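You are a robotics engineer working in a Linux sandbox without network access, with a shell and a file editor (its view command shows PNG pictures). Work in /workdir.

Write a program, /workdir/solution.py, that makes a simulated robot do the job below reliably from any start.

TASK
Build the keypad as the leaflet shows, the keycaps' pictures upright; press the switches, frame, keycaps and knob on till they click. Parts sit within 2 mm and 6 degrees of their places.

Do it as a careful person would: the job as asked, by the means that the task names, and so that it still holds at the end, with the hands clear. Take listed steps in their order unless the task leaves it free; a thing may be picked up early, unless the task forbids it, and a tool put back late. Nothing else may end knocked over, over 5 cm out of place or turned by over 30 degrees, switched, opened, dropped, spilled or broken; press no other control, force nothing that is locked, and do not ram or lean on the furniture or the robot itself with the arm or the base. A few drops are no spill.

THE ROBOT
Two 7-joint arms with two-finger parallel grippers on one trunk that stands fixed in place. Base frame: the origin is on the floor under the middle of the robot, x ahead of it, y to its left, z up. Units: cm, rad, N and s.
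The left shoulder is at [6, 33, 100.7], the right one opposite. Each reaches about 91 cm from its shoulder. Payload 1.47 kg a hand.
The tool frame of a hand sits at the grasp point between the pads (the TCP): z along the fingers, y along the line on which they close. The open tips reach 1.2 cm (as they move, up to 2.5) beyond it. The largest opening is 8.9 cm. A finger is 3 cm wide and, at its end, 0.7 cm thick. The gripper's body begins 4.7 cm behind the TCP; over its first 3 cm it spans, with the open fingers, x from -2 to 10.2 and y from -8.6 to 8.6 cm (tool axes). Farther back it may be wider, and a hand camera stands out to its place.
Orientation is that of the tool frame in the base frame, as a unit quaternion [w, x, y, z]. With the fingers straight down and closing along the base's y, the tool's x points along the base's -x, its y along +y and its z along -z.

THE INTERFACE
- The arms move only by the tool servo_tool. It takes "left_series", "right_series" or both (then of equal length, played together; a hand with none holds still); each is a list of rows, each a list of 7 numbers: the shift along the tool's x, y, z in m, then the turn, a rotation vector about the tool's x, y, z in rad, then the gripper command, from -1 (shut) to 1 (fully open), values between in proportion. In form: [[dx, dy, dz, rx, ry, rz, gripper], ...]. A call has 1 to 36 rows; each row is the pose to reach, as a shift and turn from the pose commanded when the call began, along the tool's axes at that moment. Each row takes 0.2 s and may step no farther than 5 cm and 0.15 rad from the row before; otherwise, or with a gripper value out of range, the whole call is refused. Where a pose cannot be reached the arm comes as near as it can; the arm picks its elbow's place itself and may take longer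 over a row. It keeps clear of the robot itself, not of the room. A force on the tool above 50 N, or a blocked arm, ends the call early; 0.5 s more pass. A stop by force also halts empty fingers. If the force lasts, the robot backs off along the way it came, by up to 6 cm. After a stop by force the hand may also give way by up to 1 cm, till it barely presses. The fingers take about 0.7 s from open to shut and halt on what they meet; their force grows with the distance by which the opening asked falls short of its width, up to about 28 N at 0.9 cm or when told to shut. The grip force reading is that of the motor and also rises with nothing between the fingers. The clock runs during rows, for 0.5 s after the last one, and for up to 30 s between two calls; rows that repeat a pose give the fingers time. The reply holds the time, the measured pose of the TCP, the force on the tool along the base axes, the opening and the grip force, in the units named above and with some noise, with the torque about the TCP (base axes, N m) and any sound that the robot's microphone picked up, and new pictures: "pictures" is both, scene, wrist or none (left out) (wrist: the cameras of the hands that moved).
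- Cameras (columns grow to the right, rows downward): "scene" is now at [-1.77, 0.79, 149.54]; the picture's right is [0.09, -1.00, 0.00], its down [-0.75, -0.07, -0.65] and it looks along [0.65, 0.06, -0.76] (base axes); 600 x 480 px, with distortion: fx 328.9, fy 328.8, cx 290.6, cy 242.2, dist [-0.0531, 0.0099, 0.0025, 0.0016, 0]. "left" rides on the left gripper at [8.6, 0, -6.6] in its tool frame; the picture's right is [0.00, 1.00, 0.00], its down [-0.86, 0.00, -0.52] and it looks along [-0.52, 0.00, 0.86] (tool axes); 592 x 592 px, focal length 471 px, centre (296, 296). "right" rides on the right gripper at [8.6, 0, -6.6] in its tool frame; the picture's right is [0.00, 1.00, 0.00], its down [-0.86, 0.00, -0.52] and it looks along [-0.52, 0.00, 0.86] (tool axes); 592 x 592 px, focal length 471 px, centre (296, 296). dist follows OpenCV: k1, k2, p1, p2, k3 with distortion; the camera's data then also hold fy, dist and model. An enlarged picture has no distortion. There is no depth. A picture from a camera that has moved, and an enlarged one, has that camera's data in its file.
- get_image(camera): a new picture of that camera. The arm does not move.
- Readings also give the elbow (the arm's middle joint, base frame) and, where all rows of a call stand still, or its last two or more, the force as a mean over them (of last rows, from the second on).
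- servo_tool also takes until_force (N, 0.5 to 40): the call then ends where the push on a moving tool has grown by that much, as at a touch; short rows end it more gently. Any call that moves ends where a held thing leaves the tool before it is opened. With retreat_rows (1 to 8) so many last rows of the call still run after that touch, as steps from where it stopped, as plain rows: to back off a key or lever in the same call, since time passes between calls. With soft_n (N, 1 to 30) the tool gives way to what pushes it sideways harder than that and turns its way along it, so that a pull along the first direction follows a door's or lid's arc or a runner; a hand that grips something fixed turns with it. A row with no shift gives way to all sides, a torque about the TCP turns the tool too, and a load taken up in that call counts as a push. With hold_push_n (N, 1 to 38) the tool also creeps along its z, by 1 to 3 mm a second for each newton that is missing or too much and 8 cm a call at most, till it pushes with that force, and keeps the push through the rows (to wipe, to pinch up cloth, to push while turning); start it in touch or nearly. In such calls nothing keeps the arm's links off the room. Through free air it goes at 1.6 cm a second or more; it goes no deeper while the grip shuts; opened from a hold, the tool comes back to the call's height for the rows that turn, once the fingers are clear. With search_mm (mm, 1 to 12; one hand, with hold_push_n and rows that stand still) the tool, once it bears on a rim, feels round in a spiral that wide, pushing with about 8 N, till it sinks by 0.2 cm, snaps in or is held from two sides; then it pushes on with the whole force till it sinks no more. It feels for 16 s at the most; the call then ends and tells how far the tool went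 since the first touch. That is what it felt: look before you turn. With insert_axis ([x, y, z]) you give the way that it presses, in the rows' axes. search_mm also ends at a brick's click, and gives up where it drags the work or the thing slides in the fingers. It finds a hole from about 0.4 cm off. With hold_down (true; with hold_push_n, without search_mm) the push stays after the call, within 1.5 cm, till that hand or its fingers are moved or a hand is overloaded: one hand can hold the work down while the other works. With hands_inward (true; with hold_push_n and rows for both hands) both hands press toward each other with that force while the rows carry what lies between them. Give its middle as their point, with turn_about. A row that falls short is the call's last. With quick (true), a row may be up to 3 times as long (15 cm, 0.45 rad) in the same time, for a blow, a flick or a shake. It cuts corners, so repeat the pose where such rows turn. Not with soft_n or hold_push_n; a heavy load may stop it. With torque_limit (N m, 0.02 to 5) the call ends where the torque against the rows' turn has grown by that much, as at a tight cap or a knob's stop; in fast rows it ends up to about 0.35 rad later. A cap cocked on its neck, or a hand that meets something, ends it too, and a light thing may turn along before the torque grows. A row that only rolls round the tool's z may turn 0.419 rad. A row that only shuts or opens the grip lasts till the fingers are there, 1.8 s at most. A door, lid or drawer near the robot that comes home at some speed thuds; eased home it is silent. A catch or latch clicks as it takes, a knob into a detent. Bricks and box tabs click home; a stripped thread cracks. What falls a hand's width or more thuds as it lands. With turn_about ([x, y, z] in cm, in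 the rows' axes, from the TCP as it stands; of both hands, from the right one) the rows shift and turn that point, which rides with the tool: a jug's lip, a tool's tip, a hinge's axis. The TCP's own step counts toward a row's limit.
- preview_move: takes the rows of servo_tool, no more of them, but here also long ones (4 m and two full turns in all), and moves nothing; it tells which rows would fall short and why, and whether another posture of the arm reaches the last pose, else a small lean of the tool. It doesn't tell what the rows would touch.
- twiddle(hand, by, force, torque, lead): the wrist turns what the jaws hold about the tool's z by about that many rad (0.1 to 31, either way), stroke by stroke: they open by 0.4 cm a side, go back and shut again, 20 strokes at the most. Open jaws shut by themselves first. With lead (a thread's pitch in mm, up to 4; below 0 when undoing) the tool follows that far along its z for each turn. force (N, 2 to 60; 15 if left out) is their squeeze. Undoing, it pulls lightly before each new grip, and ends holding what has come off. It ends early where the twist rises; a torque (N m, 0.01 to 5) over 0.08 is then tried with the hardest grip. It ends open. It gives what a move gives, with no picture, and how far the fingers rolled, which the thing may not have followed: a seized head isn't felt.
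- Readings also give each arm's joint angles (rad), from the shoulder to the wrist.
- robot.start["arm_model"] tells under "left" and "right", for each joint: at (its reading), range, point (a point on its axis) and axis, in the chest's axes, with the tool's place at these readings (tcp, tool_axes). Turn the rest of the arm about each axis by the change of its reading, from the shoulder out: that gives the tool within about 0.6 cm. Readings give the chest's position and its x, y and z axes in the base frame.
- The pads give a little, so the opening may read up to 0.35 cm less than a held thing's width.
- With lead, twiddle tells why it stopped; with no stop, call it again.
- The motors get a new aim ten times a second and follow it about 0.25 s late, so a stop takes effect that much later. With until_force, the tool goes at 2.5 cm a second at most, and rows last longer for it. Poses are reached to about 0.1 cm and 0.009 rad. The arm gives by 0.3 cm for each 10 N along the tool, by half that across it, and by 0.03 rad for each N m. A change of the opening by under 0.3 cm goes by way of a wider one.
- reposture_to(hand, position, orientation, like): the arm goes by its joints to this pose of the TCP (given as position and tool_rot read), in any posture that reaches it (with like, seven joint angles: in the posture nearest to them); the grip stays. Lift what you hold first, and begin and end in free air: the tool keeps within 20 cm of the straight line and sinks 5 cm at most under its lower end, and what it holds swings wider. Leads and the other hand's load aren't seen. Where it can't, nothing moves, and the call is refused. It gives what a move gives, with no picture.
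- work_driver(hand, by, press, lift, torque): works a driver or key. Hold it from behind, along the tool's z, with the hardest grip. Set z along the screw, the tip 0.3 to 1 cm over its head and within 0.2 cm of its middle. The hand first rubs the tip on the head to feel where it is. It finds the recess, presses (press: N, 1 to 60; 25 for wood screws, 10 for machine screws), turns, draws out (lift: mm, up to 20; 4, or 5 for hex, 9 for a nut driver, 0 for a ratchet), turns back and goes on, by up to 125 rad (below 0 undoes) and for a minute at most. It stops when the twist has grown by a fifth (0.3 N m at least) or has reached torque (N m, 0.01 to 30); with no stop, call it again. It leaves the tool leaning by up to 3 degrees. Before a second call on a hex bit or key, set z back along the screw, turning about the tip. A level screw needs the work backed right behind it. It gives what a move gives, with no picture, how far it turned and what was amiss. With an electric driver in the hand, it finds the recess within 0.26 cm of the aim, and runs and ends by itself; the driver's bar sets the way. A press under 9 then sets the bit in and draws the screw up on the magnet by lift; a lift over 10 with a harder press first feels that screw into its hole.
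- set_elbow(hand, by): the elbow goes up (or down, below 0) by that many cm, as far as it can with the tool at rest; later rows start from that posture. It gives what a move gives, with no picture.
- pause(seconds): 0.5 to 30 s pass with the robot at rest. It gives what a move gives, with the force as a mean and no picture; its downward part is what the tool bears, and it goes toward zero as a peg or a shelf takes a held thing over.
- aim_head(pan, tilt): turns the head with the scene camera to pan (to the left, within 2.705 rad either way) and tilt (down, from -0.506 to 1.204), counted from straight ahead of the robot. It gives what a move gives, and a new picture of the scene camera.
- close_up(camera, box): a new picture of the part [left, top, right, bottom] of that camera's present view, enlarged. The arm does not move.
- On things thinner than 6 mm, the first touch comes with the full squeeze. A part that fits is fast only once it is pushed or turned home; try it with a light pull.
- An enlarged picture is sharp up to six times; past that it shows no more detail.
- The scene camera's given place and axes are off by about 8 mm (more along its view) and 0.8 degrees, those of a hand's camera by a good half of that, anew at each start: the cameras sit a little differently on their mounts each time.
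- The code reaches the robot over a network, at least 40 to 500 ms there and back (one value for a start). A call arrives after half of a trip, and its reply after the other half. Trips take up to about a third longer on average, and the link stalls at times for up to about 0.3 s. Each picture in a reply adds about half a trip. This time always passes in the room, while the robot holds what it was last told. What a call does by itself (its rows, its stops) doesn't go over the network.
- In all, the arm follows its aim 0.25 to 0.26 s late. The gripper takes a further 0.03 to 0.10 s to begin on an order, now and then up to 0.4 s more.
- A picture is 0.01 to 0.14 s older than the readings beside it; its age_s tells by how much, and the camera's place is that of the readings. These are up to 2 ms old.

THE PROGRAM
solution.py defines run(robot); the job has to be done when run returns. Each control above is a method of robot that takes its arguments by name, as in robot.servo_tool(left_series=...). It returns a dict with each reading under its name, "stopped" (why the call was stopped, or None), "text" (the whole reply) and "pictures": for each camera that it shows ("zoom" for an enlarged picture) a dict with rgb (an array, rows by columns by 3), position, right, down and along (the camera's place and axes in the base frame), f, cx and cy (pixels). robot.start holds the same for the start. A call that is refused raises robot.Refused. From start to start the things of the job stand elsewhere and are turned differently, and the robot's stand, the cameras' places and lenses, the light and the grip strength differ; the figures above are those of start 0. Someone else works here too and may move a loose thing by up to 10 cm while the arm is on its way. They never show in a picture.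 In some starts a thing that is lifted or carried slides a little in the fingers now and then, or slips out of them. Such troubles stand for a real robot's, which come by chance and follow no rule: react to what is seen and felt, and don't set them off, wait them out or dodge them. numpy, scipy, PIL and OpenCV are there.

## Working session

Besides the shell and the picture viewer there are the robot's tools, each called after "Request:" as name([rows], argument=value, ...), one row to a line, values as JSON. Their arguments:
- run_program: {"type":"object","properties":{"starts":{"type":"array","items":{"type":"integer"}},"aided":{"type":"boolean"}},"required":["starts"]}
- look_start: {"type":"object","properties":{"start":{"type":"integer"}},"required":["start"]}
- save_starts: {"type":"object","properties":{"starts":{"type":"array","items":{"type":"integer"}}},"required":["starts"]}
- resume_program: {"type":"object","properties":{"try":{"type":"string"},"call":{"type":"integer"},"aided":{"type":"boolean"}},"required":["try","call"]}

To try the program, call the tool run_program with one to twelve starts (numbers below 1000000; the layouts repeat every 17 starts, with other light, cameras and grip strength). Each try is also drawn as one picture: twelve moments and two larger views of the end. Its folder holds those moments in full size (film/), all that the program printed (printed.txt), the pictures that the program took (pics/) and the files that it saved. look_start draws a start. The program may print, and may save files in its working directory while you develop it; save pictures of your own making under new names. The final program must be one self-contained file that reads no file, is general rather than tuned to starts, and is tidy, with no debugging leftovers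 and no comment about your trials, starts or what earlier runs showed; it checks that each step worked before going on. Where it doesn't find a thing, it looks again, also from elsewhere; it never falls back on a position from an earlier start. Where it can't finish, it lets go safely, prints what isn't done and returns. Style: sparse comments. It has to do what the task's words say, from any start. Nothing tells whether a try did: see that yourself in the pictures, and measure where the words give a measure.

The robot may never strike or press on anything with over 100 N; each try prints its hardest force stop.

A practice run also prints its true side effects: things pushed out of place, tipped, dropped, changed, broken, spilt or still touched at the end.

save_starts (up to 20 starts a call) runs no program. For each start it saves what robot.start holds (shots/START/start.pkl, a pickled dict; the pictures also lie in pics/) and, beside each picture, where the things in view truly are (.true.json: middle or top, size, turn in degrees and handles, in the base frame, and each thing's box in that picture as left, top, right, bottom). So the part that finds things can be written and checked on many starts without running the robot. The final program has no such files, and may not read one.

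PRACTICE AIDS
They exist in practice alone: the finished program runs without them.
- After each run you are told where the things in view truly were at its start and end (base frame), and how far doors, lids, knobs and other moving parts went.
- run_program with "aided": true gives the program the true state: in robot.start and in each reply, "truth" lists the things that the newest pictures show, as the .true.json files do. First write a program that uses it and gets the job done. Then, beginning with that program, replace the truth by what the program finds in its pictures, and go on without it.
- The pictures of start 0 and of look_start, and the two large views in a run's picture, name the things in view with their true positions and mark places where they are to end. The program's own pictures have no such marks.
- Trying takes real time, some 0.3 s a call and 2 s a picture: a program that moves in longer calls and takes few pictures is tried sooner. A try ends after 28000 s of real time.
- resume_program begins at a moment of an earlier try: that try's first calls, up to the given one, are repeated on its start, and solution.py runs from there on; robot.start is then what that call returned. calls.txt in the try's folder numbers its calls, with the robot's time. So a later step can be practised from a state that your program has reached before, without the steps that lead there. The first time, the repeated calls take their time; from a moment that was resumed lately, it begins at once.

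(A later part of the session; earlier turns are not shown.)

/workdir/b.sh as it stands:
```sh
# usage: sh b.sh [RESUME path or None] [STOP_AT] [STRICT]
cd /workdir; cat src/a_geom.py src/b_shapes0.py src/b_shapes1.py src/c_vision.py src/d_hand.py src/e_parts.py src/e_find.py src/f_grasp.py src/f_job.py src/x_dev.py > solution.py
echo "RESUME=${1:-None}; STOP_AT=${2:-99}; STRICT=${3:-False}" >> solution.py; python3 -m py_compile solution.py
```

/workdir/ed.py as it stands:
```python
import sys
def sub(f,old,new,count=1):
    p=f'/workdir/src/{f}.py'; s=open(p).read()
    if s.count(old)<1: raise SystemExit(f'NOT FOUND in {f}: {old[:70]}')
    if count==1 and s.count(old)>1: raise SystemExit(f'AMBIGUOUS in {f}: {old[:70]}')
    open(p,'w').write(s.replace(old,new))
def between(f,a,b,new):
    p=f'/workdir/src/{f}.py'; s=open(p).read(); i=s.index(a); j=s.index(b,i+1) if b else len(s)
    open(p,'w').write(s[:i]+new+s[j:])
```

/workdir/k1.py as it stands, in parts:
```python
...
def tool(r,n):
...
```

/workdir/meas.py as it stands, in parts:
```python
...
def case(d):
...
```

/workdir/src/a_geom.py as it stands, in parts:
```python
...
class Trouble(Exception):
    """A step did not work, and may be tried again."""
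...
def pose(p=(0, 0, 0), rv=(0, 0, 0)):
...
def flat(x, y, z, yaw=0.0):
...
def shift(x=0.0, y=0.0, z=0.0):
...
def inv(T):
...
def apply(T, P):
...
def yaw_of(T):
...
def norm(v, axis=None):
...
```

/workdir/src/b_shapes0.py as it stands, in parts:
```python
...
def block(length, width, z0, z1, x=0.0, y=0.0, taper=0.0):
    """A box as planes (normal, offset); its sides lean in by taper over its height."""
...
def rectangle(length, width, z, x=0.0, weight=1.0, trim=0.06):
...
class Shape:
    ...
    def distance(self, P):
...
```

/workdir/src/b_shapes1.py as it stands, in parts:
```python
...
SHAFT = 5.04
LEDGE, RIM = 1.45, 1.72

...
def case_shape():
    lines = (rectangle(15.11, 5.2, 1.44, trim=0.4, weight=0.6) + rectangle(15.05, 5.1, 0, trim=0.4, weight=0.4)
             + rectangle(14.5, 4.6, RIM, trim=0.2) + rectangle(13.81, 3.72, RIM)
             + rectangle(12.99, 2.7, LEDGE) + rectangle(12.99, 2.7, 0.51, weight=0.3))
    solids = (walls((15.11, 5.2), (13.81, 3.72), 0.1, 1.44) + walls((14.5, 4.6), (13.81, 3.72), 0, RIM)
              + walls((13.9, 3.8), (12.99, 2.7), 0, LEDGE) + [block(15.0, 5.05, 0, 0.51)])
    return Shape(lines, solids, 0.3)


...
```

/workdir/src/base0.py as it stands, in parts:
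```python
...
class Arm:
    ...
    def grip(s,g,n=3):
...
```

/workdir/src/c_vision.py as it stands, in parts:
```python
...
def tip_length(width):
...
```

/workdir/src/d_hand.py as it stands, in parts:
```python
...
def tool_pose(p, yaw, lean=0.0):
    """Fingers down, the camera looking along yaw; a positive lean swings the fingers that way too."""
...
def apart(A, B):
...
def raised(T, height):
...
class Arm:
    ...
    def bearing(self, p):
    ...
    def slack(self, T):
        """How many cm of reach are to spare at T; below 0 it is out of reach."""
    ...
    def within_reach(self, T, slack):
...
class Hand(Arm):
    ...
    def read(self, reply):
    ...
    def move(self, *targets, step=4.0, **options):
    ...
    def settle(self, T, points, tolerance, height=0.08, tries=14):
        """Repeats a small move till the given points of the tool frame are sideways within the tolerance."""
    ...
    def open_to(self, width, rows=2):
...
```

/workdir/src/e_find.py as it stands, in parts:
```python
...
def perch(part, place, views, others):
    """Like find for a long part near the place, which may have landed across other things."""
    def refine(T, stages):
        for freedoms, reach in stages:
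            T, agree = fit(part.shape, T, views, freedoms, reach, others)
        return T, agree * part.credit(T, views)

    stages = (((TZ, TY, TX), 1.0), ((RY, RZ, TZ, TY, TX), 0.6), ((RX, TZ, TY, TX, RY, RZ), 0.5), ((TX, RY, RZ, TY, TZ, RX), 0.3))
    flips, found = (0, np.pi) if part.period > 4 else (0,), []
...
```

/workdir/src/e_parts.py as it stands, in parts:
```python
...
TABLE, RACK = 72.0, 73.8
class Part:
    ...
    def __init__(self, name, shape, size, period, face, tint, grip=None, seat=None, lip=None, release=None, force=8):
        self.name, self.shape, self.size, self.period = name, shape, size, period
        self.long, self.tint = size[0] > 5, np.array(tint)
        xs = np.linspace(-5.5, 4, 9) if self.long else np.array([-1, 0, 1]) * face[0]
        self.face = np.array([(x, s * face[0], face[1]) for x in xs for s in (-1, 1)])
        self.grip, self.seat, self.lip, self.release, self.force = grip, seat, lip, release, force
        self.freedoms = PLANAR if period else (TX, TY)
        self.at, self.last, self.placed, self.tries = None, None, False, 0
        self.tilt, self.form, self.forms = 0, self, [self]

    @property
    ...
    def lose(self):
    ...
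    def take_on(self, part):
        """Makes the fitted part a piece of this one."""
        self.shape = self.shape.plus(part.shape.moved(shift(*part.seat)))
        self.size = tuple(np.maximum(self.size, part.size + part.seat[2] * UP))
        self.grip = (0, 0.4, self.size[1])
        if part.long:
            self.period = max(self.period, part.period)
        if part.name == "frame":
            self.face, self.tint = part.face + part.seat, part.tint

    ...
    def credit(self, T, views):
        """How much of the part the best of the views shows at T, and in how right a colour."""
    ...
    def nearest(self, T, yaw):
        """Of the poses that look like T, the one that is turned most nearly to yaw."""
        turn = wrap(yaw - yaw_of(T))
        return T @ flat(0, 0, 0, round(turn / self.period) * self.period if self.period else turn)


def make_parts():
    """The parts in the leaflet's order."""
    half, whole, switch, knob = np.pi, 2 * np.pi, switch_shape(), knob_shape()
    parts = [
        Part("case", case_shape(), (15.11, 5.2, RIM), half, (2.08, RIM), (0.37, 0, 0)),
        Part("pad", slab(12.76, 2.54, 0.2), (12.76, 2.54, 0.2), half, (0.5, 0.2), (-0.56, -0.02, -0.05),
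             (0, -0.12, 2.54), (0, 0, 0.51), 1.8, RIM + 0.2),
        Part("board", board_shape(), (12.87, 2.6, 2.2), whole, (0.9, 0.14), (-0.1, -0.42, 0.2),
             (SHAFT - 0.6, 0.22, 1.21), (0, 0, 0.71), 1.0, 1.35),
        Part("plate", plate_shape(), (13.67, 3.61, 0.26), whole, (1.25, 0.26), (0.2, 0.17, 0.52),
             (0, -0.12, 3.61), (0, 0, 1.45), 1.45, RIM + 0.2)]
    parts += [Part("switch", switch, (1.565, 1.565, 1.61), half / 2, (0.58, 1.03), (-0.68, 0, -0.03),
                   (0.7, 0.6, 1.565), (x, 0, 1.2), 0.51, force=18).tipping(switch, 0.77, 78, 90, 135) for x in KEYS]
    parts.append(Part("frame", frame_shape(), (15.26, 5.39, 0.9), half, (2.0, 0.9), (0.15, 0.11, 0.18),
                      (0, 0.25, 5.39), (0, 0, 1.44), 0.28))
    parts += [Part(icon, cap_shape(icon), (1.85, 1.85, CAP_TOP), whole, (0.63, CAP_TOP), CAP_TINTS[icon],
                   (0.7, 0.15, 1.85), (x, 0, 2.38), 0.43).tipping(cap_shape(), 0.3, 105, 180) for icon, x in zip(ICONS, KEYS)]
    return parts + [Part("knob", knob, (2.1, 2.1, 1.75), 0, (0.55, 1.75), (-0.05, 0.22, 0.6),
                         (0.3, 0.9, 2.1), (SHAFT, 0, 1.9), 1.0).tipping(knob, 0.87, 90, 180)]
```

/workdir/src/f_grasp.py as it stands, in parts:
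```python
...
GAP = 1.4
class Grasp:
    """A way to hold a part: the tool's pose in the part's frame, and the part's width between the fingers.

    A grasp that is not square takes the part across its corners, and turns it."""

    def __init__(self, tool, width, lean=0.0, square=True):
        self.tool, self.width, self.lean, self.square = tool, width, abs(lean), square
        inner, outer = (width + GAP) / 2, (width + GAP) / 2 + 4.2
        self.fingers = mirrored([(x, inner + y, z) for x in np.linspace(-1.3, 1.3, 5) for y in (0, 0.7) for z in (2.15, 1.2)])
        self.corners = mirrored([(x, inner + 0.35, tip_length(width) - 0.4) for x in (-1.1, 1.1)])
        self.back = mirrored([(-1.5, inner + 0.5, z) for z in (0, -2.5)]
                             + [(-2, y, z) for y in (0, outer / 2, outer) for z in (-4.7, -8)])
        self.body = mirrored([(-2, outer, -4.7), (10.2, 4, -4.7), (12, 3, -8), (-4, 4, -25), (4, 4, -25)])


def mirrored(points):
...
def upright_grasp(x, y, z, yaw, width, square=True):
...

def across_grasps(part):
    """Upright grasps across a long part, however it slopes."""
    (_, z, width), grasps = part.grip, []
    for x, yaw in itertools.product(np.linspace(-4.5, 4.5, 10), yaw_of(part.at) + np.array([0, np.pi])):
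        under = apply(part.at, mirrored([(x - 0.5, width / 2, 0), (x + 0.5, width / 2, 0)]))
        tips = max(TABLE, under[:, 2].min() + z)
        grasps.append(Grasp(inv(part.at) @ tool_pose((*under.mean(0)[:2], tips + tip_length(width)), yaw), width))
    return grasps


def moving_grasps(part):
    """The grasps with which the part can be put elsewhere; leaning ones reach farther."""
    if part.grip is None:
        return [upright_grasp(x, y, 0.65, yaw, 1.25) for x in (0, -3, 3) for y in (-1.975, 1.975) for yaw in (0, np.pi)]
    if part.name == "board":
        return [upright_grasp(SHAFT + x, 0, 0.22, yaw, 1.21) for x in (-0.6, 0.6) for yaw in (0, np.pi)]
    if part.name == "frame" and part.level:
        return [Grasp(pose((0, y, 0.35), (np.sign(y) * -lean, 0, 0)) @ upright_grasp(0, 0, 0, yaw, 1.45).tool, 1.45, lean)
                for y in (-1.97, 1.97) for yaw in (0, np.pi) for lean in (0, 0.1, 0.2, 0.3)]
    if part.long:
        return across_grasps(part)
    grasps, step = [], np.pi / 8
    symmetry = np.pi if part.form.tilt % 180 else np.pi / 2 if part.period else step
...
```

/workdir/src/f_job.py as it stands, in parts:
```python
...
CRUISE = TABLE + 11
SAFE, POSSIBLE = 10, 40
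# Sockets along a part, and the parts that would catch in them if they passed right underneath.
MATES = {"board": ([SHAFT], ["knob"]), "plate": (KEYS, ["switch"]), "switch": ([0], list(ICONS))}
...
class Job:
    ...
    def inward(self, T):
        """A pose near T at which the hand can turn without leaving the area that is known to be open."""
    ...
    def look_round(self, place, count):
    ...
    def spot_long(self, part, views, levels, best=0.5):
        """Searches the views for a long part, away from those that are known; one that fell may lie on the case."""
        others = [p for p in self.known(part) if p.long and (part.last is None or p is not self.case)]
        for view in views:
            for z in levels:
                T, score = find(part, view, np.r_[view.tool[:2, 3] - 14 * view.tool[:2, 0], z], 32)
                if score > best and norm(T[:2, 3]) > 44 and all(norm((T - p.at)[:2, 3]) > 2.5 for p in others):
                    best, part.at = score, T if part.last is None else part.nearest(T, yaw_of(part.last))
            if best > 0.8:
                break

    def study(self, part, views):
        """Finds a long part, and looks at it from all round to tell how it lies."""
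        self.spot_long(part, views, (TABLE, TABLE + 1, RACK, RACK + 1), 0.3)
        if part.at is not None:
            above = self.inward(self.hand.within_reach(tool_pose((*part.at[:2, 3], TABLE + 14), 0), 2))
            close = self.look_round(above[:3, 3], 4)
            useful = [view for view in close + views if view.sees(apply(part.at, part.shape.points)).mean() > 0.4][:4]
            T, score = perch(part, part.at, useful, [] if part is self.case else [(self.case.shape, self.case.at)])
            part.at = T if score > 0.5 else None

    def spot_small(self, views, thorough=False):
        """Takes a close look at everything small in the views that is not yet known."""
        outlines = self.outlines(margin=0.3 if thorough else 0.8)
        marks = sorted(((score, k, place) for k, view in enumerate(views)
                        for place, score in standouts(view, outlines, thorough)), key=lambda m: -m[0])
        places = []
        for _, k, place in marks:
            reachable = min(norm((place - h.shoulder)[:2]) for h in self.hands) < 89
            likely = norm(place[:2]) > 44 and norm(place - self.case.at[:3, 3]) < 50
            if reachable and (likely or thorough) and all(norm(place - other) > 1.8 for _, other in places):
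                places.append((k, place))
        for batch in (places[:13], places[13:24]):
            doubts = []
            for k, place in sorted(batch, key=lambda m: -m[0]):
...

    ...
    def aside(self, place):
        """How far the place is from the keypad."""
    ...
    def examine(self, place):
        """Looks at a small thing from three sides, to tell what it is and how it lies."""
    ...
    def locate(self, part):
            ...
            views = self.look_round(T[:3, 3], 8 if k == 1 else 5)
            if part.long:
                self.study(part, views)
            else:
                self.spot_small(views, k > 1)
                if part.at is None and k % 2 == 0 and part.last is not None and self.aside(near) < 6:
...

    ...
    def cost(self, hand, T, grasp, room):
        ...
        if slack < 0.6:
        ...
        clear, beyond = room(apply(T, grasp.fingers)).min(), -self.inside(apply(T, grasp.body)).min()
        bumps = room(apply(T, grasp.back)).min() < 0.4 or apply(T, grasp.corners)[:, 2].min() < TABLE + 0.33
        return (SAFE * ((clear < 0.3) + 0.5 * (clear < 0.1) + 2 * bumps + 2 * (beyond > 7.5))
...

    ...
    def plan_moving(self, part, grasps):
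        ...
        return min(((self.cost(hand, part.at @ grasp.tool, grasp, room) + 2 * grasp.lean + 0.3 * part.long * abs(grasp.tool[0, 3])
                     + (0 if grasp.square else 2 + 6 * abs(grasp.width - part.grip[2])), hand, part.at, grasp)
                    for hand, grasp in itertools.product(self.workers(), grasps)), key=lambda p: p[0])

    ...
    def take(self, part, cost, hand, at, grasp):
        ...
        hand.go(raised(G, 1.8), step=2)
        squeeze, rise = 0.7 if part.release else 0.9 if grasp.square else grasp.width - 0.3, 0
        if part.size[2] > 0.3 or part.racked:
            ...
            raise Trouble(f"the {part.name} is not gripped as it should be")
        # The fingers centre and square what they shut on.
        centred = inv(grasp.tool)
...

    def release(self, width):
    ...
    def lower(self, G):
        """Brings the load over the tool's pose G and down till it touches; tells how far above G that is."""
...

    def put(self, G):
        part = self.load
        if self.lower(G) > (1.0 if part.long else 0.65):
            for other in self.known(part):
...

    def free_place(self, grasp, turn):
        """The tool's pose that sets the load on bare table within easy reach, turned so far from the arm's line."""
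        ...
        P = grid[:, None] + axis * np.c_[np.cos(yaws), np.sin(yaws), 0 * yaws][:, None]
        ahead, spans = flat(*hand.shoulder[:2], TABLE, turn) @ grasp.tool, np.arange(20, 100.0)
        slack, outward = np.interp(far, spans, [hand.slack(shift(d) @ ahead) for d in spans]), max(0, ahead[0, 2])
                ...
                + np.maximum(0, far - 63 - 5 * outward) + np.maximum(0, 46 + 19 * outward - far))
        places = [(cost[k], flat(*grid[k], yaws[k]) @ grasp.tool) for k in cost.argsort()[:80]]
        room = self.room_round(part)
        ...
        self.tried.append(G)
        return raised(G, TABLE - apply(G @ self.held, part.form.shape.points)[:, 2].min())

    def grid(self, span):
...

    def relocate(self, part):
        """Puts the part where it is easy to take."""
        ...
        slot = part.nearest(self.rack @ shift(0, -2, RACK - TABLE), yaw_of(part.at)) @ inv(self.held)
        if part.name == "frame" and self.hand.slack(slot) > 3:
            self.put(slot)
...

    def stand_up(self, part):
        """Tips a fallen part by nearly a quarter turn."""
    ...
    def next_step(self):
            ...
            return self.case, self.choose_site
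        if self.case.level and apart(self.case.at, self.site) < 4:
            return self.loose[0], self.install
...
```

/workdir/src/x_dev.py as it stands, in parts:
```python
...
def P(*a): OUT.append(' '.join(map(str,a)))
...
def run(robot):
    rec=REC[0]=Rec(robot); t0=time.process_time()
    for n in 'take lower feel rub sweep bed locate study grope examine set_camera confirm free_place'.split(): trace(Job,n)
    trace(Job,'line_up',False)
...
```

```bash
cd /workdir; export OMP_NUM_THREADS=1; cat > /tmp/e2.py <<'E'
exec(open('/workdir/ed.py').read())
sub('e_find','''        return T, agree * part.credit(T, views)

    stages''','''        P = apply(T, part.shape.points)
        room = min([P[:, 2].min() - TABLE] + [shape.distance(apply(inv(S), P)).min() for shape, S in others])
        return T, agree * part.credit(T, views) * (1 if room > -0.25 else 0.6)

    stages''')
between('f_job','    def study(','    def spot_small(','''    def study(self, part, place):
        """Looks at a long part near the place from all round, to tell how it lies."""
        above = self.inward(self.hand.within_reach(tool_pose((*place[:2], TABLE + 14), 0), 2))
        T, score = perch(part, place, self.look_round(above[:3, 3], 4), [] if part is self.case else [(self.case.shape, self.case.at)])
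        part.at = None if score < 0.5 else part.facing(T)

''')
sub('f_job','''best, part.at = score, T if part.last is None else part.nearest(T, yaw_of(part.last))''','''best, part.at = score, part.facing(T)''')
sub('f_job','''            if part.long:
                self.study(part, views)
''','''            if part.long:
                self.spot_long(part, views, (TABLE, RACK, TABLE + 1), {0: 0.6, 2: 0.9}.get(k, 0.3))
                self.study(part, place if part.at is None else part.at[:3, 3])
''')
sub('e_parts','''        return T @ flat(0, 0, 0, round(turn / self.period) * self.period if self.period else turn)
''','''        return T @ flat(0, 0, 0, round(turn / self.period) * self.period if self.period else turn)

    def facing(self, T):
        """The pose that looks like T and faces as the part did before."""
        return T if self.last is None else self.nearest(T, yaw_of(self.last))
''')
sub('e_parts','''        self.grip = (0, 0.4, self.size[1])
''','''        self.grip, self.floor = (0, 0.4, self.size[1]), part.seat[2] + part.face[0, 2]
''')
sub('e_parts','''        self.tilt, self.form, self.forms = 0, self, [self]
''','''        self.tilt, self.form, self.forms, self.floor = 0, self, [self], FLOOR
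''')
sub('b_shapes1','LEDGE, RIM = 1.45, 1.72','FLOOR, LEDGE, RIM = 0.51, 1.45, 1.72')
sub('b_shapes1','rectangle(12.99, 2.7, 0.51, weight=0.3)','rectangle(12.99, 2.7, FLOOR, weight=0.3)')
sub('b_shapes1','block(15.0, 5.05, 0, 0.51)','block(15.0, 5.05, 0, FLOOR)')
sub('e_parts','(0, 0, 0.51), 1.8','(0, 0, FLOOR), 1.8')
sub('f_grasp','''    A grasp that is not square takes the part across its corners, and turns it."""''','''    A grasp that is not square turns the part as the fingers shut. rest is the tool's pose for setting the part down."""''')
sub('f_grasp','''        self.tool, self.width, self.lean, self.square = tool, width, abs(lean), square
''','''        self.tool, self.rest, self.width, self.lean, self.square = tool, tool, width, abs(lean), square
''')
between('f_grasp','def across_grasps(','    if part.name == "frame" and','''def across_grasps(part):
    """Upright grasps across a long part, however it slopes. A steep one is stood on its edge, and set down leaning."""
    (_, z, width), roll, grasps = part.grip, np.arcsin(part.at[2, 1]), []
    span = width * np.cos(roll) + part.size[2] * abs(np.sin(roll))
    for x, yaw in itertools.product(np.linspace(-6, 6, 13), yaw_of(part.at) + np.array([0, np.pi])):
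        under = apply(part.at, mirrored([(x - 0.5, width / 2, 0), (x + 0.5, width / 2, 0)]))
        middle, tips = apply(part.at, (x, 0, part.size[2] / 2)), max(TABLE, under[:, 2].min() + z)
        grasp = Grasp(inv(part.at) @ tool_pose((*middle[:2], tips + tip_length(span)), yaw), span, 0, abs(roll) < 0.5)
        grasp.rest = pose(rv=(roll - np.clip(roll, -0.4, 0.4), 0, 0)) @ grasp.tool
        grasps.append(grasp)
    return grasps


def moving_grasps(part):
    """The grasps with which the part can be put elsewhere; leaning ones reach farther."""
    if part.name == "case" and part.floor < LEDGE:
        return [upright_grasp(x, y, part.floor + 0.14, yaw, 1.25)
                for x in (0, -2.7, 2.7) for y in (-1.975, 1.975) for yaw in (0, np.pi)]
    if part.name == "board":
        holds = [(0.22, 1.21)] + [(0.75, 0.6)] * (not part.level)
        return [upright_grasp(SHAFT + x, 0, z, yaw, width) for z, width in holds for x in (-0.6, 0.6) for yaw in (0, np.pi)]
''')
sub('f_job','''        bumps = room(apply(T, grasp.back)).min() < 0.4 or apply(T, grasp.corners)[:, 2].min() < TABLE + 0.33''','''        bumps = room(apply(T, grasp.back)).min() < 0.4 or apply(T, grasp.corners)[:, 2].min() < TABLE + 0.33''')
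sub('f_job','''+ (0 if grasp.square else 2 + 6 * abs(grasp.width - part.grip[2])), hand''','''+ (0 if grasp.square or part.long else 2 + 6 * abs(grasp.width - part.grip[2])), hand''')
between('f_job','''        squeeze, rise = 0.7 if part.release''','''        # The fingers centre and square''','''        squeeze, rise = 0.7 if part.release else 0.9, 0
        if part.size[2] > 0.3 or part.racked:
            if hand.move(G, step=0.3, until_force=4):
                hand.settle(G, [(0, 0, 2.5)], 0.1, 0.06, 6)
        elif hand.move(raised(G, 0.4), step=0.3, until_force=4) and not hand.move(raised(G, -0.35), step=0.15, until_force=2):
            # A sheet is pinched lightly, with the fingertips on what it lies on; they lift the hand as they shut.
            hand.move(raised(hand.aim, -0.1 if grasp.square else 0.1))
            squeeze, rise = 0.3, 0.12
        if hand.tool[2, 3] > G[2, 3] + (0.2 if grasp.square else 0.35):
            part.lose()
            raise Trouble(f"the fingers met something beside the {part.name}")
        self.load, self.held = part, inv(raised(hand.tool, rise)) @ part.at
        hand.open_to(max(0, grasp.width - squeeze) if grasp.square else 0, 4)
        least = max(hand.opening + 0.12, grasp.width - 0.4) if grasp.square else -1 if part.long else max(0.4, grasp.width - 1.2)
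        if not least < hand.width < grasp.width + 0.3:
            self.release(grasp.width + GAP)
            part.lose()
            raise Trouble(f"the {part.name} is not gripped as it should be")
''')
sub('f_job','''    def put(self, G):
        part = self.load
        if self.lower(G) > (1.0 if part.long else 0.65):''','''    def put(self, G, play=0.65):
        part = self.load
        if self.lower(G) > (1.0 + 2 * (not part.level) if part.long else play):''')
sub('f_job','''TABLE, turn) @ grasp.tool, np.arange''','''TABLE, turn) @ grasp.rest, np.arange''')
sub('f_job','''flat(*grid[k], yaws[k]) @ grasp.tool) for''','''flat(*grid[k], yaws[k]) @ grasp.rest) for''')
sub('f_job','''        return raised(G, TABLE - apply(G @ self.held, part.form.shape.points)[:, 2].min())
''','''        lowest = min(apply(G @ self.held, part.form.shape.points)[:, 2].min(), apply(G, grasp.corners)[:, 2].min() - 0.4)
        return raised(G, TABLE - lowest)
''')
between('f_job','    def relocate(','    def stand_up(','''    def draw_away(self, part):
        """Draws the keypad away from a part that lies against it, if that can help."""
        case, (x, y, _) = self.case, apply(inv(self.case.at), part.at[:3, 3])
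        way = np.array([np.clip(x, -6, 6) - x if abs(y) < 2.4 else 0, -y * (abs(y) >= 2.4), 0])
        goal = case.at @ shift(*way * (4 if part.long else 2.5) / max(norm(way), 1e-6))
        if (not norm(way) or self.aside(apply(part.at, part.form.shape.points)).min() > 1.6
                or apart(goal, self.site) > STRAY - 0.3 or self.on_table(goal[:3, 3]) < -3):
            return False
        self.take(case, *self.plan_moving(case, moving_grasps(case)))
        self.hand.move(shift(*(goal - case.at)[:3, 3]) @ self.hand.aim, step=0.5, until_force=12)
        case.at = flat(*(self.hand.tool @ self.held)[:2, 3], TABLE, yaw_of(case.at))
        self.release(self.hand.width + GAP)
        part.lose()
        return True

    def relocate(self, part):
        """Puts the part where it is easy to take."""
        plan = self.plan_moving(part, moving_grasps(part))
        if (plan[0] >= SAFE or part.tries > 5) and self.draw_away(part):
            return
        self.take(part, *plan)
        slot = part.nearest(self.rack @ shift(0, -2, RACK - TABLE), yaw_of(part.at)) @ inv(self.held)
        if part.name == "frame" and part.racked and self.hand.slack(slot) > 3:
            self.put(slot)
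        else:
            self.put(self.free_place(plan[3], yaw_of(part.at) - self.hand.bearing(part.at[:3, 3])))
        part.placed = True
        if not part.level:
            part.lose()

    def set_aside(self, grasp):
        """Puts the load down as this grasp would, and looks how it has come to rest."""
        part = self.load
        self.put(self.free_place(grasp, 0), 1.4)
        part.lose()
        self.examine(part.last[:3, 3])

''')
sub('f_job','apart(self.case.at, self.site) < 4:','apart(self.case.at, self.site) < STRAY:')
sub('f_job','''SAFE, POSSIBLE = 10, 40
''','''SAFE, POSSIBLE = 10, 40  # limits for the cost of a grasp
STRAY = 5.0  # how far from its site the keypad may be worked on
''')
sub('x_dev',"'take lower feel","'draw_away take lower feel")
E
python3 /tmp/e2.py; sed -n '/def relocate/,/def set_aside/p' src/f_job.py | head -5; grep -n "floor" src/*.py | head -20
```

```text
    def relocate(self, part):
        """Puts the part where it is easy to take."""
        plan = self.plan_moving(part, moving_grasps(part))
        if (plan[0] >= SAFE or part.tries > 5) and self.draw_away(part):
            return
src/d_hand.py:134:        floor = min(self.tool[2, 3], self.forward(goal)[0][2, 3])
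src/d_hand.py:139:            q = np.clip(self.follow(q, raised(T, max(0, floor - T[2, 3])), rounds=4), *self.limits)
src/e_find.py:6:def peaks(score, count, radius, floor=0.0):
src/e_find.py:9:    while len(found) < count and score.max() > floor:
src/e_find.py:12:        cv2.circle(score, (int(column), int(row)), int(radius), float(floor), -1)
src/e_parts.py:20:        self.tilt, self.form, self.forms, self.floor = 0, self, [self], FLOOR
src/e_parts.py:54:        self.grip, self.floor = (0, 0.4, self.size[1]), part.seat[2] + part.face[0, 2]
src/f_grasp.py:57:    if part.name == "case" and part.floor < LEDGE:
src/f_grasp.py:58:        return [upright_grasp(x, y, part.floor + 0.14, yaw, 1.25)
src/f_job.py:96:        floors = np.array([P[2, 3] - min(0, self.headroom(P)) for P in poses])
src/f_job.py:97:        poses = [raised(P, z - P[2, 3]) for P, z in zip(poses, (floors - 1.2 * np.abs(k[:, None] - k)).max(1))]
```

```bash
cd /workdir; export OMP_NUM_THREADS=1; cat > /tmp/e3.py <<'E'
exec(open('/workdir/ed.py').read())
sub('f_job','''self.hand.bearing(part.at[:3, 3])))
        part.placed = True
''','''self.hand.bearing(part.at[:3, 3])))
            part.at[2, 3] = TABLE
        part.placed = True
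''')
E
python3 /tmp/e3.py; sh b.sh; cat drop.txt >> solution.py; echo "DROPS=(1,2,3,5,7,9,11,13,15); SEED=0" >> solution.py; python3 -m py_compile solution.py; python3 -m pyflakes solution.py 2>/dev/null | head
```

```text
(no output)
```

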